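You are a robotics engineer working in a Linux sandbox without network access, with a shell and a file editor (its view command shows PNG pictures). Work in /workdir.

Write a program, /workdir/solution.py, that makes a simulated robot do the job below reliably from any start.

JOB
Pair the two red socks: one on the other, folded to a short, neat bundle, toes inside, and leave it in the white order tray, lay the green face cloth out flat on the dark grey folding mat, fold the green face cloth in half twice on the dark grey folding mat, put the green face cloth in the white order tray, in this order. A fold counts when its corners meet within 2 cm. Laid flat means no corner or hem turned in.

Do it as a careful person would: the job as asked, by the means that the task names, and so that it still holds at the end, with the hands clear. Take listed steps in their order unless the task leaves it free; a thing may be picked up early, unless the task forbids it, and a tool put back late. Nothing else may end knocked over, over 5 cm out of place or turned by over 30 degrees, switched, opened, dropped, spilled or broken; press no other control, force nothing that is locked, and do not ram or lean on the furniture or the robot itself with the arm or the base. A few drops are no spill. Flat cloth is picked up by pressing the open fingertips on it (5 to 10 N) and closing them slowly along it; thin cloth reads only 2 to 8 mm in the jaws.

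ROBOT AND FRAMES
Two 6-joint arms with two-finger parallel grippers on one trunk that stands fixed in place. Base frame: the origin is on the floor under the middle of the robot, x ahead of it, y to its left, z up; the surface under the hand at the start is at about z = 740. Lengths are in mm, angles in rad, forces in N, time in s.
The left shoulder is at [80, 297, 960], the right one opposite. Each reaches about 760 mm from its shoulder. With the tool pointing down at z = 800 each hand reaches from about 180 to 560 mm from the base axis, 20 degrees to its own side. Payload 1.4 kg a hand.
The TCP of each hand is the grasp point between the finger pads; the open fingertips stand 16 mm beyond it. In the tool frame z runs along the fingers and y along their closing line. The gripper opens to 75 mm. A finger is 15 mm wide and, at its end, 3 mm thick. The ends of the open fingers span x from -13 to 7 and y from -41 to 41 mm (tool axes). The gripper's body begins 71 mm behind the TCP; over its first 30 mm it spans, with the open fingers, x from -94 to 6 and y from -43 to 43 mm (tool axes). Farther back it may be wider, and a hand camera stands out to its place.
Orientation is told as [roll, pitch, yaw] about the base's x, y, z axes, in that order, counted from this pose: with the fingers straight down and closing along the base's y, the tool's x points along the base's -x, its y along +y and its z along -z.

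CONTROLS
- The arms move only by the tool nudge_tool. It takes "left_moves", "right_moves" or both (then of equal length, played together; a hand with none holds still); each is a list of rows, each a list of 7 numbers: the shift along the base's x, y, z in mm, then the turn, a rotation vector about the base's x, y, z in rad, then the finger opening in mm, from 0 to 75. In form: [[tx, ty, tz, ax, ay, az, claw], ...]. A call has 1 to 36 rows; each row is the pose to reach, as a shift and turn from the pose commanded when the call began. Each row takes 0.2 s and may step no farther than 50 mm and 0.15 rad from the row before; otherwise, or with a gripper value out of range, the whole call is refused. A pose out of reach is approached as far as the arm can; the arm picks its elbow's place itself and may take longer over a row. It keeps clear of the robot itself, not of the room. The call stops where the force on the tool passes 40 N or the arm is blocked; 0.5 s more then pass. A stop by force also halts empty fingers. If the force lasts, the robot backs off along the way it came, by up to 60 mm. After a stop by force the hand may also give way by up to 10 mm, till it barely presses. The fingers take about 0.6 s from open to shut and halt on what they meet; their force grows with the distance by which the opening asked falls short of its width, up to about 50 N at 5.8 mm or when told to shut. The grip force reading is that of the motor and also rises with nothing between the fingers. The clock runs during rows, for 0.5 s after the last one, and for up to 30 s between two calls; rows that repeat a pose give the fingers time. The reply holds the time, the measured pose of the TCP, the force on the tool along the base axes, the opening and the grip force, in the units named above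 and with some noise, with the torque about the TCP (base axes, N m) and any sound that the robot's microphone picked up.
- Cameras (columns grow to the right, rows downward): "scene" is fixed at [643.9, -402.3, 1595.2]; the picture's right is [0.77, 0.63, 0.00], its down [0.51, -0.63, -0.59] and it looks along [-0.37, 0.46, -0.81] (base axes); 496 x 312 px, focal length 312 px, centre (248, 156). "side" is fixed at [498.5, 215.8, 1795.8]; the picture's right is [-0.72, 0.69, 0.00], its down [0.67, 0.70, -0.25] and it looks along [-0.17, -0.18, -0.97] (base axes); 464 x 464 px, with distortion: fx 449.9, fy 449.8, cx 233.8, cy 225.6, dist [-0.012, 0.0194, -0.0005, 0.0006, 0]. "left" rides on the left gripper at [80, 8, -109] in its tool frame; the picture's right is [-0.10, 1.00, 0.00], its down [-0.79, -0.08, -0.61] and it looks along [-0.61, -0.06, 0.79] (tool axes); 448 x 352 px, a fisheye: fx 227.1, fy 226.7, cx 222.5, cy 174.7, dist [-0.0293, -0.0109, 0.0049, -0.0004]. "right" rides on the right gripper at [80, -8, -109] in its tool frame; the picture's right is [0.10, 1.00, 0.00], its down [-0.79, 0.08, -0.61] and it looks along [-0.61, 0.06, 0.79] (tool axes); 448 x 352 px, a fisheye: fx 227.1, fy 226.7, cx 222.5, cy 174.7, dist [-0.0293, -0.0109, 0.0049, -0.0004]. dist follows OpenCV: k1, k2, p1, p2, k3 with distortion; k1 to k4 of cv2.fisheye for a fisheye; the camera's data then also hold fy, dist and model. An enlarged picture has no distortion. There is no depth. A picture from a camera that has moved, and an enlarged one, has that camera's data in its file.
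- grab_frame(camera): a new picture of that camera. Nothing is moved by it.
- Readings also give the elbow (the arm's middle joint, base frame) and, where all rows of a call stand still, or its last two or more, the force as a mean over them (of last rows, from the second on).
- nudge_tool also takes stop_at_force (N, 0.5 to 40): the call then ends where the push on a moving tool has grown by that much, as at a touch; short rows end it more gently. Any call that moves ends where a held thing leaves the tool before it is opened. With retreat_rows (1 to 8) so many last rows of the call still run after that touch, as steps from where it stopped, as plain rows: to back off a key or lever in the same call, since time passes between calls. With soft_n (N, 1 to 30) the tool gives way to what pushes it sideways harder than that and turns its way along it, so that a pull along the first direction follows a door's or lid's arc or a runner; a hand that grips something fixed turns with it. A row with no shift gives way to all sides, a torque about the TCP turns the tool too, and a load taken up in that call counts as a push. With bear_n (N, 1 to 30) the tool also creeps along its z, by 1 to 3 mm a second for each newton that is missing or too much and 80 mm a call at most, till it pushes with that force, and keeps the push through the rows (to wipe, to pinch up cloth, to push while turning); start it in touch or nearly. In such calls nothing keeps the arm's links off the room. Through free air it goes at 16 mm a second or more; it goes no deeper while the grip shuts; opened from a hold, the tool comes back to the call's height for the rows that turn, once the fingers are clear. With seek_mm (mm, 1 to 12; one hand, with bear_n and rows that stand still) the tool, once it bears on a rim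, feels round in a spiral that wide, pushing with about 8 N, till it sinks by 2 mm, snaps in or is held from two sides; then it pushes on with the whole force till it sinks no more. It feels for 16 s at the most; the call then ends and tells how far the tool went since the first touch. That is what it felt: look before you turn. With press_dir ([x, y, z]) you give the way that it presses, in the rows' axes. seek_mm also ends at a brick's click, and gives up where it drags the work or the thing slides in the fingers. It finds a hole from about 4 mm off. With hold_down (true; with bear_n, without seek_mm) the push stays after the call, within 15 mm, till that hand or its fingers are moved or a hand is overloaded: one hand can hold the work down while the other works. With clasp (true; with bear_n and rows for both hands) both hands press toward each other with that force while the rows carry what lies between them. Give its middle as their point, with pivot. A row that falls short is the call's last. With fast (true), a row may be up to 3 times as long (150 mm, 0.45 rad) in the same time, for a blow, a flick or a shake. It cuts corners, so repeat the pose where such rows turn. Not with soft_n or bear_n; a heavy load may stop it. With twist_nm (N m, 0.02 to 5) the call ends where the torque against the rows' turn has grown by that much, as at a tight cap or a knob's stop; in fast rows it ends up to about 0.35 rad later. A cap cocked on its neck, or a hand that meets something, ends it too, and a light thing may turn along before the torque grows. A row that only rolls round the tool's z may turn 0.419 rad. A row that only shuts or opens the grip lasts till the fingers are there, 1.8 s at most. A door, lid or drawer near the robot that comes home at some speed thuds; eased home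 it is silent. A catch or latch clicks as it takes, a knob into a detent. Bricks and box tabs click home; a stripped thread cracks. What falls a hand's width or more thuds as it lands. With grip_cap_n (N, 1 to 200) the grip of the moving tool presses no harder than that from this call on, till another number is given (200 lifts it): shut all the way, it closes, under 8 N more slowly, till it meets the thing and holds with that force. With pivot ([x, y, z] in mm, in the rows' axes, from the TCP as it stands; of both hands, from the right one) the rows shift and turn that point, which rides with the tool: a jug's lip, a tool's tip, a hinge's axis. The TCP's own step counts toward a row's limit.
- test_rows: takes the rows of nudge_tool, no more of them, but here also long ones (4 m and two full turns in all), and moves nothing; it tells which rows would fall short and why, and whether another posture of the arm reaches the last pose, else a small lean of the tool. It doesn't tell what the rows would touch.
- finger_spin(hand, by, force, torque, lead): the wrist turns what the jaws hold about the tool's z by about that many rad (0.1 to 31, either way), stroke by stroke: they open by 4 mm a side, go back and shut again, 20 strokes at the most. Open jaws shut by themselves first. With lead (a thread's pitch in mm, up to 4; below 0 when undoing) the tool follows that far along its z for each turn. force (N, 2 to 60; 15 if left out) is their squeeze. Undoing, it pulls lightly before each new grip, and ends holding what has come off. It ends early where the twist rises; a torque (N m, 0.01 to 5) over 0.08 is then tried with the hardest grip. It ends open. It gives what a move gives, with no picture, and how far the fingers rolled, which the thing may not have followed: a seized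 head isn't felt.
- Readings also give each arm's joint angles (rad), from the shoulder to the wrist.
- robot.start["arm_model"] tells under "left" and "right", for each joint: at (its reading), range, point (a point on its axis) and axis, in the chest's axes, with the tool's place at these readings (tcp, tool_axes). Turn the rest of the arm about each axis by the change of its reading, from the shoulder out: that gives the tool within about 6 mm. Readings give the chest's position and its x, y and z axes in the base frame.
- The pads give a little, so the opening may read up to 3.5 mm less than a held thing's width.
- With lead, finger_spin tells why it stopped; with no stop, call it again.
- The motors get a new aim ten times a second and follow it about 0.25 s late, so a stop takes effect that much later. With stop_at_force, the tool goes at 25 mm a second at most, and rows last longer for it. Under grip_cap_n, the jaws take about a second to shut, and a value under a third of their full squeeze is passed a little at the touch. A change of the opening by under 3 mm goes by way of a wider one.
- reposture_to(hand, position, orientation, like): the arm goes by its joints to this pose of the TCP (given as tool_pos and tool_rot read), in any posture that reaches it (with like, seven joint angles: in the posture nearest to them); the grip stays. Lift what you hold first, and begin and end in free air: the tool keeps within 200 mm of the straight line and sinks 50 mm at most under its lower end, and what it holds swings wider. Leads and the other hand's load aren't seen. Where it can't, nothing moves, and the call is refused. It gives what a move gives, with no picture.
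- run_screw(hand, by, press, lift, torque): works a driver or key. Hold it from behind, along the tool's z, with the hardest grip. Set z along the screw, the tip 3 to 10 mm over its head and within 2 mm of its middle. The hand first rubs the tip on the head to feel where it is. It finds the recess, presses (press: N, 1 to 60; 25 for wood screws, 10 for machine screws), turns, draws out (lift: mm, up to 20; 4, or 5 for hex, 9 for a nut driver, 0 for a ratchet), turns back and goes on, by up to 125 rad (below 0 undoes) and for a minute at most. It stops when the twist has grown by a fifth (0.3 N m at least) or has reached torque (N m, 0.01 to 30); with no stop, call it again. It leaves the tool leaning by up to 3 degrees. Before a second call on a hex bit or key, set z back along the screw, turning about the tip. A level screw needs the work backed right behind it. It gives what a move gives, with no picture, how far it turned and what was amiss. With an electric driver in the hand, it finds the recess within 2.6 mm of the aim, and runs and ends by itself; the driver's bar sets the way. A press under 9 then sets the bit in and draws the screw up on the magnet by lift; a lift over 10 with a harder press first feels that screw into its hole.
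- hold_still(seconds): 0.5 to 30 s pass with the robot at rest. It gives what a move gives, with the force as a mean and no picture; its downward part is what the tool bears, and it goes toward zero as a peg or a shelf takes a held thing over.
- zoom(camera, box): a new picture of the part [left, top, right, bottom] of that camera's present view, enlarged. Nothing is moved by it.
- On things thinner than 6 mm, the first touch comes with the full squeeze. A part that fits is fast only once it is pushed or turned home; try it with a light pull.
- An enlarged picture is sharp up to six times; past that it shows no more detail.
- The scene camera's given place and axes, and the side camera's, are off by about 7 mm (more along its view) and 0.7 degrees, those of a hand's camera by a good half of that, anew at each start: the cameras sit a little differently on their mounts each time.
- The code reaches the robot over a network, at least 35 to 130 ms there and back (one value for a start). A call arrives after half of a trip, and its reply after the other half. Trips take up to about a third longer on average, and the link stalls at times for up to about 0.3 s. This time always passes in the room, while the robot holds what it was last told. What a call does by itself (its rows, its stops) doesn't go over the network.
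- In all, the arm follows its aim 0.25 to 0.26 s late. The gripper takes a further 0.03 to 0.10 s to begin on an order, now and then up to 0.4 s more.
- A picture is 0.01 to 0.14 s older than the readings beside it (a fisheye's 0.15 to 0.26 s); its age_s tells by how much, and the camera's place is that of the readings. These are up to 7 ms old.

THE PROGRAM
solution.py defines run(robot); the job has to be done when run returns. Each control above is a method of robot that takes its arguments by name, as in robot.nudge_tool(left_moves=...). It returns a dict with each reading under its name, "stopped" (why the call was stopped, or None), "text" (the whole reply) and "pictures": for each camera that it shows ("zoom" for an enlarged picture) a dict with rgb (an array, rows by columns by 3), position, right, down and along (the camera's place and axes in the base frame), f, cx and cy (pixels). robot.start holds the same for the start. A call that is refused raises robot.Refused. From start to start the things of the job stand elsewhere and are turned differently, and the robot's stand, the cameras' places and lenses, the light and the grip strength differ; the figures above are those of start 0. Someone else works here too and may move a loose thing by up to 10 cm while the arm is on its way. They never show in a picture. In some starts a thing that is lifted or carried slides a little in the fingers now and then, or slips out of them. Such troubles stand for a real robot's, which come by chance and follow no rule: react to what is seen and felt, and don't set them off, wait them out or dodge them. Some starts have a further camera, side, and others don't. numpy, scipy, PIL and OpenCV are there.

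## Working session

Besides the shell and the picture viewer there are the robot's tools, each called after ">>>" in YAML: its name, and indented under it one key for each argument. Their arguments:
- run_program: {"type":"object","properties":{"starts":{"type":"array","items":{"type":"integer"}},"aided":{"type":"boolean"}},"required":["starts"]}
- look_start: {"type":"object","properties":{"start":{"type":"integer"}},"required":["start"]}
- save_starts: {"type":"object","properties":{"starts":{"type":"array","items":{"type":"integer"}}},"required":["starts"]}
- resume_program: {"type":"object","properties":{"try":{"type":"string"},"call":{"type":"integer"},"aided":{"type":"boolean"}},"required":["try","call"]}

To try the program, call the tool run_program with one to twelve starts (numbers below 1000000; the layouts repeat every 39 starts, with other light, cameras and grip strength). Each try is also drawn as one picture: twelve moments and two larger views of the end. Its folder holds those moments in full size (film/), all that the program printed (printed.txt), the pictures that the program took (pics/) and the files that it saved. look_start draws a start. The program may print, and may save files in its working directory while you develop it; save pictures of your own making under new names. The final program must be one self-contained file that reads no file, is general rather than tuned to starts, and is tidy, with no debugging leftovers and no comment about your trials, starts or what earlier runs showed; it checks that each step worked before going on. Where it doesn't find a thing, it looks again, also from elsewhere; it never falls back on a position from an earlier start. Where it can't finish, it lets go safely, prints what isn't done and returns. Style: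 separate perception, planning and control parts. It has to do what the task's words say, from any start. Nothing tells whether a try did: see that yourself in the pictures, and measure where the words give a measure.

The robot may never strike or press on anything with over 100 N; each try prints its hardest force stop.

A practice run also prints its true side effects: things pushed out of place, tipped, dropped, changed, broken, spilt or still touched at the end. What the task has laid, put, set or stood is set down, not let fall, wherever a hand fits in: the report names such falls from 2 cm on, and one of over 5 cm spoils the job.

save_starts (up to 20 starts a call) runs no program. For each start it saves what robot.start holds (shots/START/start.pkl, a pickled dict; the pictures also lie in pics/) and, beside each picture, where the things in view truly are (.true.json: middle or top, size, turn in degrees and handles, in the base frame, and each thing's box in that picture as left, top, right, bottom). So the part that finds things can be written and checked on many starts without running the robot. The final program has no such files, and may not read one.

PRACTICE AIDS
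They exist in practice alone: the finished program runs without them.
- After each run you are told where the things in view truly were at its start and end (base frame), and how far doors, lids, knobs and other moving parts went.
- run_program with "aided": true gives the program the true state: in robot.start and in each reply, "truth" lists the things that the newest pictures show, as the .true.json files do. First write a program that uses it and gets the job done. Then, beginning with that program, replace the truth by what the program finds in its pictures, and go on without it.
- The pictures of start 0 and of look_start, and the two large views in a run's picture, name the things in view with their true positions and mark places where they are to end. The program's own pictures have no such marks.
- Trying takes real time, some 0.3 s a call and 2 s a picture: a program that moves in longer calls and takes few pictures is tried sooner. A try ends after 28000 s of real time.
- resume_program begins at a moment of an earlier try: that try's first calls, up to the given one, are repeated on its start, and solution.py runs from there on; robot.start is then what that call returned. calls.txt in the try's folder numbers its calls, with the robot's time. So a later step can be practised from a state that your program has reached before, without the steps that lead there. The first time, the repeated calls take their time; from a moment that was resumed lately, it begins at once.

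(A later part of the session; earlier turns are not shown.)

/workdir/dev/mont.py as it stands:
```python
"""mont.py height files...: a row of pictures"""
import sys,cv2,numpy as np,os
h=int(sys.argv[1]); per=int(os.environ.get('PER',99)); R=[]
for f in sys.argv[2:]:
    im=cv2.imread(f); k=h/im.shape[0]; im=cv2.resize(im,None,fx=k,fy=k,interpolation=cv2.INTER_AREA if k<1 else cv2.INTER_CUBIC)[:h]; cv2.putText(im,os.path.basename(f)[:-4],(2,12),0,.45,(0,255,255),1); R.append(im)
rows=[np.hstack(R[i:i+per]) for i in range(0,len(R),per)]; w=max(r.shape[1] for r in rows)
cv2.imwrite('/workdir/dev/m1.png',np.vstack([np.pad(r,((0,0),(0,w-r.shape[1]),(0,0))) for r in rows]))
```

```bash
cd /workdir && cat dev/pk.py; PER=5 python dev/mont.py 330 $(for n in 1096 1101 1121 1098 1112; do ls runs/053_start$n/s*_f2.png | tail -1; done) $(for n in 1096 1101 1121 1098 1112; do ls runs/053_start$n/s*_draw_in.png | tail -1; done)
```

```text
"""pk.py RUN cell: packet before, hanging, after; a row pair per start"""
import sys,glob,cv2,numpy as np,os,re
run=sys.argv[1]; cell=int(sys.argv[2]); per=int(sys.argv[3]) if len(sys.argv)>3 else 2; R=[]; red=len(sys.argv)>4
def cellim(f,s):
    im=cv2.imread(f); k=cell/max(im.shape[:2]); im=cv2.resize(im,None,fx=k,fy=k,interpolation=cv2.INTER_AREA if k<1 else cv2.INTER_CUBIC); c=np.zeros((cell,cell,3),np.uint8); c[:im.shape[0],:im.shape[1]]=im[:cell,:cell]
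    cv2.putText(c,f'{s} '+os.path.basename(f)[1:-4],(2,11),0,.4,(0,255,255),1); return c
for d in sorted(glob.glob(f'/workdir/runs/{run}_start*')):
    s=d.split('start')[-1]
    for f in sorted(glob.glob(d+'/s*x_hang.png')):
        k=int(os.path.basename(f)[1:3]); a=glob.glob(d+f'/s{k:02d}_*.png'); b=glob.glob(d+f'/s{k+1:02d}_*.png')
        if not a or not b: continue
        im=cv2.imread(a[0]).astype(int)
        if ((im[...,1]-im[...,2]>18).mean()<0.1)!=red: continue
        R.append(np.hstack([cellim(x,s) for x in (a[0],f,b[0])]))
while len(R)%per: R.append(R[0]*0)
cv2.imwrite('/workdir/dev/m1.png',np.vstack([np.hstack(R[i:i+per]) for i in range(0,len(R),per)]))
```

View /workdir/dev/m1.png

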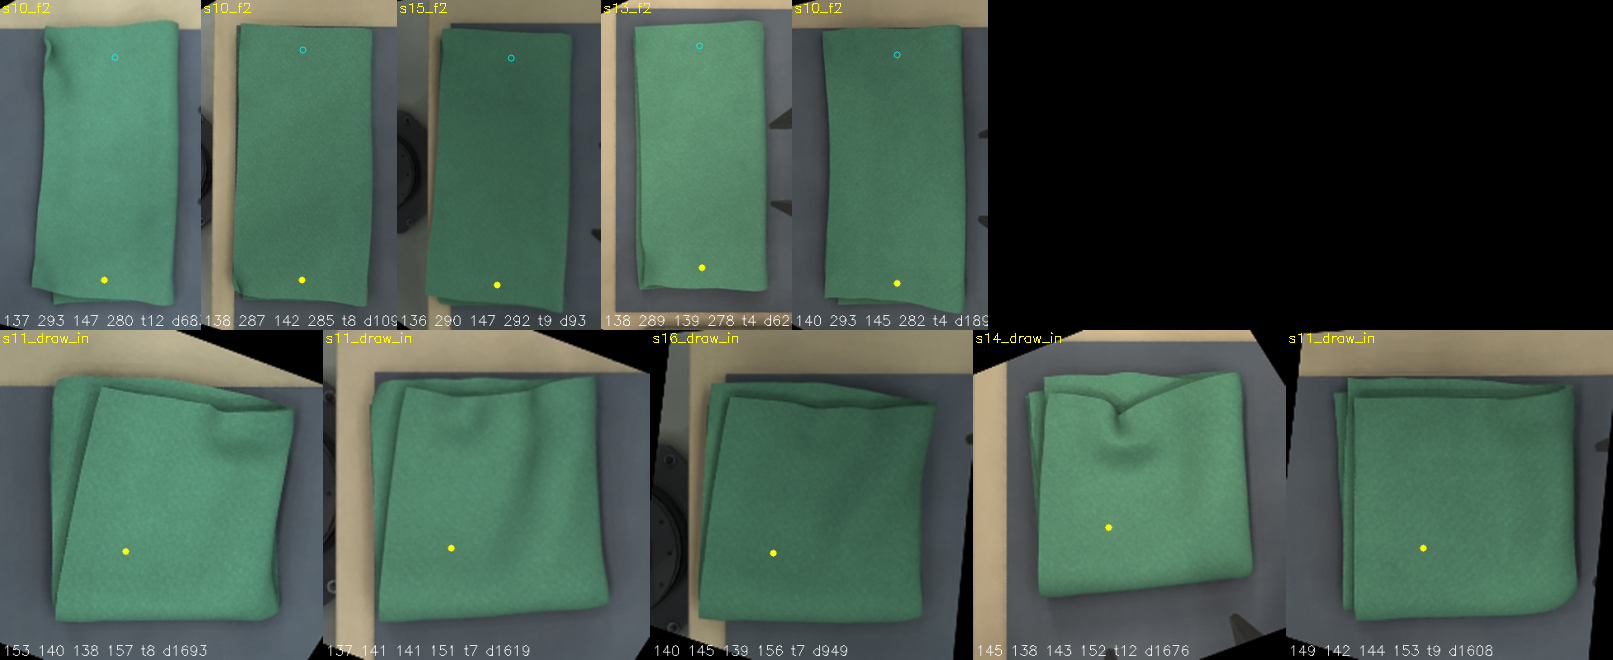

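```bash
cd /workdir && cat > dev/f1log.py <<'E'
import sys,glob,re
import numpy as np
np.set_printoptions(precision=0,suppress=True,linewidth=200)
V=lambda s:np.array(s.split(),float)
for d in sorted(sum((glob.glob(f'/workdir/runs/{r}_start*') for r in sys.argv[1:]),[])):
    T=open(d+'/log.txt').read()
    for seg in T.split('== DO f1')[1:]:
        seg=seg.split('== DO')[0]
        if 'SETBACK' in seg or '== ABOVE' not in seg: continue
        head=seg.split('\n')[0]; ab=re.search(r'== ABOVE (\d+) (\d+) (\d+) (\d+) t(\d+)',seg).groups(); dr=[V(x) for x in re.findall(r'drift \[([^\]]*)\]',seg)]
        if len(dr)<4: continue
        pin=re.search(r"200\} L7 \[([^\]]*)\] Fz=(\S+) g=(\S+)/\S+ R7 \[([^\]]*)\] Fz=(\S+) g=(\S+)/",seg); firm=re.search(r"45\} L2 \[([^\]]*)\] Fz=\S+ g=(\S+)/\S+ R2 \[([^\]]*)\] Fz=\S+ g=(\S+)/",seg)
        ci=re.findall(r'close_in l \[[^\]]*\] > \[([^\]]*)\] r \[[^\]]*\] > \[([^\]]*)\]',seg); t=d.split('start')[-1]
        for k,h in enumerate('lr'):
            m=re.search(h+r'\[([^\]]*)\]y(\S+)l(\S+)>\[([^\]]*)\]y(\S+)',head); p=V(m[1]); e=V(re.search(h+r'\[([^\]]*)\]>',head.split('edges')[1])[1]); ang=np.degrees(np.arctan2(*(e-p)[::-1]))
            t+=f" | {h} D{ab[2-2*k]} x{p[0]:.0f} a{ang:.0f} y{m[2]}l{m[3]}>{m[5]} aim{dr[k]} take{dr[2+k]} end{V(firm[1+2*k])[:2]-p-dr[2+k]} F{float(pin[2+3*k]):.0f} g{firm[2+2*k]} ci{V(ci[0][k])[0]:.0f},{V(ci[-1][k])[0]:.0f},{V(ci[-1][k])[2]:.0f}"
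        print(t.replace('.]',']').replace('. ',' ').replace('[ ','[').replace('  ',' '))
E
python dev/f1log.py 053 044; python dev/corner.py 053
```

```text
(no output)
```

```bash
cd /workdir; wc -l src/*.py; cat dev/build.sh; cat src/p6_job.py
```

```text
  287 src/p0_head.py
  249 src/p1_calib.py
   73 src/p2_socks.py
  121 src/p3_cloth.py
  126 src/p3_eyes.py
  440 src/p4_plan.py
  259 src/p5_control.py
  347 src/p6_job.py
 1902 total
#!/bin/bash
cd /workdir; cat src/p*.py > dev/work.py


# ======================================================================================
# Control: manoeuvres with fabric
# ======================================================================================

HANGING = 1060.0        # height of the fingertips at which the cloth or a sock hangs free

# The way of the folded cloth over the tray's rim: how far short of their goal and how high the fingertips pass.
OVER_THE_RIM = ((207, 88), (133, 92), (82, 78), (37, 55), (0, 26))


class Handling:
    """Carries out plans. Each manoeuvre begins and ends with parked hands, or raises a Setback."""

    def __init__(self, body, eyes):
        self.body, self.eyes = body, eyes

    def _take_edges(self, sight, plan, staying=0.0):
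        """The inner finger stays on the fabric while the outer one scoops the edge up against it.

        The edges are lifted a little, and put back unless all their layers have come along.
        Returns how far from their planned points on the fabric the fingers hold it. They slide along the edge
        a little as they close; staying is the share of that by which the fabric does not follow them.
        """
        body, span = self.body, plan.style.depth + plan.style.margin
        outs = {hand: unit(tip_pose(grip).R[:2, 1]) for hand, grip in plan.first.items()}
        outs = {hand: out * np.sign(out @ plan.edges[hand].out) for hand, out in outs.items()}
        grips = {hand: grip._replace(p=grip.p + level(outs[hand]) * span / 2) for hand, grip in plan.first.items()}
        body.hover(grips, span)
        grips = self.eyes.recheck(sight, grips)
        body.touch(grips)
        touched = {hand: body.arms[hand].tip.p for hand in outs}
        body.pinch({hand: -out * (span / 2 + plan.style.lead) for hand, out in outs.items()})
        taken = {hand: body.arms[hand].tip.p for hand in outs}
        body.move({hand: [Way(taken[hand] - 6 * level(out) + 28 * UP)] for hand, out in outs.items()}, speed=100, rest=1)
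        if not all(body.holds(hand, plan.style.thick) for hand in outs):
            self._leave_edges(plan._replace(goals=plan.edges),
                              {hand: taken[hand] + 8 * level(out) + 12 * UP for hand, out in outs.items()}, 1)
            raise Setback("the fabric is not in the fingers")
        slid = {hand: left_of(out) * ((taken[hand] - touched[hand])[:2] @ left_of(out)) for hand, out in outs.items()}
        return {hand: (touched[hand] - grip.p)[:2] + staying * slid[hand] for hand, grip in grips.items()}

    def _leave_edges(self, plan, targets, tries=3):
        """Sets the edges down, opens with the lower finger still and draws the fingers out along themselves."""
        body, ways = self.body, {}
        body.close_in(targets, tries)
        for hand in targets:
            aim, out = body.arms[hand].aim, level(plan.goals[hand].out)
            p = aim.p + 3 * UP - 15 * aim.R[:, 1] * np.sign(aim.R[:, 1] @ out) * min(1, 2 * plan.style.back)
            ways[hand] = [Way(p, gap=30), Way(p + 10 * out - 15 * aim.R[:, 2]), Way(p + 10 * out - 50 * aim.R[:, 2])]
        body.move(ways, speed=[80, 150, 150])
        body.park(list(targets))

    def fold(self, sight, plan, staying=0.0):
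        """Leads the edges over an arch to their goals; where the fingers took them a little off, so they are left."""
        targets, arches = {}, {}
        for hand, miss in self._take_edges(sight, plan, staying).items():
            out, onward = plan.edges[hand].out, plan.goals[hand].out
            first, last = plan.first[hand], plan.last[hand]
            targets[hand] = last.p + level((miss @ out) * onward - (miss @ left_of(out)) * left_of(onward))
            first = first._replace(p=first.p + level(miss))
            top = length(targets[hand] - first.p) / 2 - plan.style.sag
            arches[hand] = [Way(*pose) for pose in arch(first, last._replace(p=targets[hand] + 8 * UP), top)[1:]]
        self.body.move(arches, speed=[120] + [150] * 4 + [120] * 2, rest=1)
        self._leave_edges(plan, targets)

    def fold_cloth(self, sight, plan):
        """Folds true: each hand first looks at its goal from the posture in which it will set the edge down."""
        self.body.hover(plan.last, 40, 60)
        self.fold(sight, plan._replace(last=self.eyes.aimed(sight, plan.last)), 0.8)

    def drag(self, sight, plan):
        """Draws the fabric along the bench by one point of its edge."""
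        (hand, first), (last,) = *plan.first.items(), plan.last.values()
        way = unit(last.p - first.p)
        self._take_edges(sight, plan)
        self.body.move({hand: [Way(first.p + 30 * way + 50 * UP), Way(last.p - 30 * way + 30 * UP, tip_pose(last).R),
                               Way(last.p + 4 * UP)]}, speed=[200, 200, 120], rest=1)
        self._leave_edges(plan, {hand: last.p}, 1)

    def stack(self, sight, plan, bulge):
        """Lays a sock on the other. Its heel hangs down, so it touches first and trails toward the bulge."""
        body, hang = self.body, ((sight.points - np.mean([grip.p[:2] for grip in plan.first.values()], 0)) @ bulge).max()
        misses = self._take_edges(sight, plan)
        targets = {hand: plan.last[hand].p + level(misses[hand]) for hand in HANDS}
        body.move({hand: [Way(plan.first[hand].p + level(bulge) * 0.4 * hang + UP * (hang + 25))]
                   + [Way(targets[hand] + level(bulge) * aside * hang + UP * (up * hang + 6), tip_pose(plan.last[hand]).R)
                      for aside, up in ((0.9, 1.05), (0.8, 0.65), (0.3, 0.2), (0, 0))] for hand in HANDS},
                  speed=[150, 150, 100, 100, 100], rest=1)
        self._leave_edges(plan, targets)

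    def lay_out(self, sight, plan):
        """Hangs the cloth up by two corners, pulls the hem between them straight and lays it down toward the robot."""
        body = self.body
        self._take_edges(sight, plan)
        middle, ahead = (plan.last["left"].p + plan.last["right"].p) / 2, -level(plan.goals["left"].out)

        def half_span():
            return length(body.arms["left"].tip.p - body.arms["right"].tip.p) / 2

        def point(hand, forward, z):
            aside = SIDE[hand] * half - max(0, half - 128)      # a long hem gives way from the tray
            return at_height(middle + forward * ahead + aside * np.cross(UP, ahead), z)

        half = min(half_span(), 120) - 6
        raised = {hand: tip_pose(grip._replace(tilt=tilted(-ahead[:2], 0.6))).R for hand, grip in plan.last.items()}
        body.move({hand: [Way(plan.first[hand].p + 60 * UP), Way(point(hand, 250, HANGING), raised[hand])] for hand in HANDS})
        while half < 200:
            half += 12
            body.move({hand: [Way(point(hand, 250, HANGING))] for hand in HANDS}, speed=80, rest=1)
            if half - half_span() > 9:
                half = half_span() + 3
                break
        body.check_hold(HANDS)
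        body.move({hand: [Way(point(hand, 380, HANGING - 20))] for hand in HANDS}, speed=150, rest=3)
        targets = {hand: point(hand, 0, plan.style.height) for hand in HANDS}
        body.move({hand: [Way(point(hand, 70, 775), tip_pose(plan.last[hand]).R), Way(targets[hand] + 4 * UP)] for hand in HANDS},
                  speed=[170, 100], rest=1)
        self._leave_edges(plan, targets)

    def draw_in(self, sight, plan):
        """Draws the folded cloth over the rim into the tray. Its open end trails all the way and cannot curl under."""
        (hand, first), (last,) = *plan.first.items(), plan.last.values()
        onward = level(plan.goals[hand].out)
        points = [at_height(last.p - short * onward, MAT_Z + height) for short, height in OVER_THE_RIM
                  if short <= max(0, (last.p - first.p) @ onward - 20)]
        self._take_edges(sight, plan)
        self.body.move({hand: [Way(points[0], tip_pose(last).R)]}, speed=110, rest=1)
        shift = self.eyes.tray_shift()
        self.body.move({hand: [Way(point + shift) for point in points]}, speed=110, rest=1)
        self._leave_edges(plan, {hand: last.p + shift})

    def _hang_up(self, sight, plan, hang):
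        """Lifts a thing by one edge till it hangs, and brings it over the place where its far end is to lie."""
        (hand, first), (last,) = *plan.first.items(), plan.last.values()
        inward, ahead = level(sight.centre - first.p[:2]), -level(plan.goals[hand].out)
        over = MAT_Z + TRAY_HEIGHT + hang + 35
        self._take_edges(sight, plan)
        self.body.move({hand: [Way(first.p + inward + 0.8 * hang * UP), Way(at_height(first.p + 1.6 * inward, over)),
                               Way(at_height(last.p + hang * ahead, over), tip_pose(last).R)]}, speed=130, rest=1)

    def _lay_down(self, plan, hang, shift=0.0):
        """Lowers a hanging thing on its far end and lays it down from there."""
        (hand, last), = plan.last.items()
        target, ahead = last.p + shift, -level(plan.goals[hand].out)
        points = [target + hang * (on * ahead + up * UP) + 8 * UP for on, up in ((1, 0.9), (0.25, 0.17), (0, 0))]
        points.insert(0, at_height(points[0], self.body.arms[hand].aim.p[2]))
        self.body.move({hand: [Way(point) for point in points]}, speed=110, rest=1)
        self._leave_edges(plan, {hand: target})

    def spread(self, sight, plan):
        """Hangs a sock or the cloth up by one point, so that it falls open, and lays it down at full length."""
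        self._hang_up(sight, plan, SOCK_LENGTH - 40)
        self._lay_down(plan, SOCK_LENGTH - 40)

    def stow(self, sight, plan):
        """Carries the bundle, hanging by one side, to the tray, which may have been moved meanwhile."""
        (hand, first), = plan.first.items()
        hang = ((first.p[:2] - sight.points) @ plan.edges[hand].out).max()
        self._hang_up(sight, plan, hang)
        self._lay_down(plan, hang, self.eyes.tray_shift())


# ======================================================================================
# The job
# ======================================================================================

class Job:
    """Each step looks at the bench, says whether its work is done and, if not, makes one move toward it."""

    def __init__(self, robot):
        self.body = Body(robot)
        self.space = self.body.space
        self.eyes = Eyes(self.body)
        self.handling = Handling(self.body, self.eyes)
        self.chance = np.random.default_rng(0)
        self.setbacks = 0           # moves in a row that went wrong; after a few, the work on that thing begins anew
        self.sock_folds = None      # once the socks are paired, the number of folds made in them
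        self.cuffward = None        # and the way from their toes to their cuffs
        self.held_side = None       # the side by which the bundle was last brought to the tray
        self.set_down = False       # and whether it was set down there, rather than lost on the way
        self.socks_stowed = False
        self.survey = None          # the tray as it stood when the cloth's place was chosen, that place and its cost
        self.lenience = 0.5         # how much more awkward than there the folds may be where the cloth has come to lie
        self.lead = np.zeros(3)     # the shift and turn by which it is laid off that place, so as to come to lie on it
        self.folds = None           # once the cloth has lain flat, the number of folds seen in it
        self.cloth_stowed = False

    @property
    def mat(self):
        return self.body.calibration.mat

    def do(self):
        self.keep_at(self.prepare, 3)
        self.keep_at(self.sock_step, 24)
        self.eyes.mat()
        self.keep_at(self.cloth_step, 36)
        self.socks_stowed = all(map(self.in_tray, self.eyes.find(red_mask, "the socks", MAT_Z + 13)))
        if not self.socks_stowed:
            self.keep_at(self.sock_step, 12)

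    def undone(self):
        steps = {"pair the socks, fold them and leave them in the tray": self.socks_stowed,
                 "lay the face cloth out flat": self.folds is not None,
                 "fold the face cloth in half twice": self.folds == 2,
                 "put the face cloth in the tray": self.cloth_stowed}
        return [step for step, done in steps.items() if not done]

    def keep_at(self, step, moves):
        for _ in range(moves):
            try:
                if step():
                    return
                self.setbacks = 0
            except Setback as setback:
                self.setbacks += 1
                if isinstance(setback, Blocked):
                    self.space.caution = min(self.space.caution + 5, 18)
                self.body.let_go()
        raise Unfinished(f"a step did not work in {moves} moves")

    def prepare(self):
        self.body.park()
        self.eyes.calibrate()
        return True

    def feasible(self, plan):
        return np.isfinite(plan.cost) and self.setbacks < 4

    @staticmethod
    def carry_out(manoeuvre, sight, plan):
        if np.isinf(plan.cost):
            raise Setback("there is no way to reach it")
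        manoeuvre(sight, plan)

    def in_tray(self, sight):
        return np.percentile(self.space.tray.margin(sight.points), 1) > -4

    def sock_step(self):
        self.eyes.tray()
        sights = self.eyes.find(red_mask, "the socks", MAT_Z + 6 + 3.5 * (self.sock_folds or 0))
        together = len(sights) == 1 and self.sock_folds is not None
        if together:
            sight = sights[0] = self.eyes.from_above(sights[0])
            if self.sock_folds > 0 and is_bundle(sight):
                if self.stow_socks(sight):
                    return self.socks_stowed
            elif self.fold_socks(sight, read_sock(sight, self.cuffward)):
                return False
        self.sock_folds, self.cuffward = 0 if together else None, None
        socks = [read_sock(sight) for sight in sights]
        if len(socks) == 2 and all(map(is_flat_sock, sights, socks)):
            plan, lower = plan_stack(self.space, socks)
            if self.feasible(plan):
                self.sock_folds, self.cuffward = 0, unit(lower.cuff - lower.toe)
                return self.handling.stack(sights[socks[0] is lower], plan, lower.bulge)
        return self.sort_socks(sights, socks)

    def fold_socks(self, sight, pair):
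        """Makes the next fold, of the toes first and then of the cuffs. Says whether the pair lay fit for one."""
        if is_pair(sight, pair, 0):
            self.sock_folds, plan, far = 0, plan_toe_fold(self.space, pair), pair.cuff
        elif self.cuffward is not None and self.sock_folds < 2 and is_pair(sight, pair, 1):
            self.sock_folds, plan, far = 1, plan_cuff_fold(self.space, pair), pair.at(0.45 * pair.size)[0]
        else:
            return False
        if not self.feasible(plan):
            return False
        self.cuffward, self.set_down = unit(far - pair.toe), False
        self.handling.fold(sight, plan)
        self.sock_folds += 1
        return True

    def stow_socks(self, bundle):
        """Lays the bundle in the tray, unless it has been set down there. Says whether either is so."""
        brought = self.held_side is not None and self.space.tray.margin(bundle.centre) > 0
        self.sock_folds, plan = 2, plan_bundle(self.space, bundle, self.held_side if brought else -self.cuffward)
        self.socks_stowed = self.in_tray(bundle) and (self.set_down or not self.feasible(plan))
        if self.socks_stowed or not self.feasible(plan):
            return self.socks_stowed
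        (_, self.held_side, _), = plan.goals.values()
        self.handling.stow(bundle, plan)
        self.set_down = True
        return True

    def sort_socks(self, sights, socks):
        """Lays out anew the sock that lies worst."""
        def neatness(k):
            lie = (socks[k].cuff[1] - socks[k].toe[1]) / 600
            return is_flat_sock(sights[k], socks[k]) + lie + self.chance.normal(0, 0.1)

        k = min(range(len(socks)), key=neatness)
        others = np.concatenate([sight.points[::20] for sight in sights if len(sights) == 1 or sight is not sights[k]])
        plan = plan_spread(self.space, sights[k], socks[k], others, self.mat, self.chance)
        return self.carry_out(self.handling.spread, sights[k], plan)

    def cloth_step(self):
        tray = self.eyes.tray()
        if self.survey is None or length(tray.centre - self.survey[0].centre) > 12:
            self.survey = (tray, *cloth_place(self.space, self.mat))
        _, place, ease = self.survey
        sight = self.eyes.find(green_mask, "the face cloth", MAT_Z + 2 + 2.5 * (self.folds or 0))[0]
        if self.folds is not None or sight.area > 0.85 * CLOTH_SIDE ** 2:
            sight = self.eyes.from_above(sight)
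        corners = four_corners(sight.outline)
        on_mat = self.mat.margin(corners).min() > min(0, self.mat.margin(place.corners).min()) - 7
        if is_folded(sight, corners, 0):
            plan = plan_folds(self.space, corners) if on_mat else NO_PLAN
            if self.feasible(plan) and plan.cost < ease + self.lenience:
                self.folds = 0
                return self.handling.fold_cloth(sight, plan)
            miss = np.r_[corners.mean(0) - place.centre, heading(corners[1] - corners[0]) - place.yaw]
            self.lead = np.clip(self.lead - 0.6 * miss * (length(miss[:2]) < 25), [-8, -12, -0.06], [8, 12, 0.06])
            self.lenience += 0.4 * on_mat
        elif self.folds in (0, 1) and is_folded(sight, corners, 1):
            self.folds, plan = 1, plan_second_fold(self.space, corners)
            if self.feasible(plan):
                return self.handling.fold_cloth(sight, plan)
        elif self.folds in (1, 2) and is_folded(sight, corners, 2, 5 * (self.folds == 2)):
            self.folds, self.cloth_stowed, plan = 2, self.in_tray(sight), plan_packet(self.space, corners)
            if self.cloth_stowed or self.feasible(plan):
                return self.cloth_stowed or self.handling.draw_in(sight, plan)
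        doubled, self.folds = self.folds is not None and sight.area < 0.62 * CLOTH_SIDE ** 2, None
        return self.open_out(sight, Rect(*(place[:3] + self.lead), *place[3:]), doubled)

    def open_out(self, sight, place, doubled):
        """Makes one move toward a cloth that lies flat on its place."""
        in_tray = self.space.tray.margin(sight.points).max() > 0
        if not in_tray and length(sight.centre - place.centre) > 170:
            return self.carry_out(self.handling.drag, sight, plan_drag(self.space, sight, place, self.chance))
        if not in_tray and not doubled and sight.area > self.chance.uniform(0.3, 0.5) * CLOTH_SIDE ** 2:
            plan = plan_lift(self.space, sight, place, self.chance)
            if self.feasible(plan):
                return self.handling.lay_out(sight, plan)
        return self.carry_out(self.handling.spread, sight, plan_shake_out(self.space, sight, place, self.chance))


def run(robot):
    job = Job(robot)
    try:
        job.do()
    except (Unfinished, robot.Refused) as reason:
        job.body.let_go()
        print(f"Stopped: {reason}. Not done: {'; '.join(job.undone())}.")
    else:
        print("Done: the socks and the face cloth are folded and in the tray.")
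```

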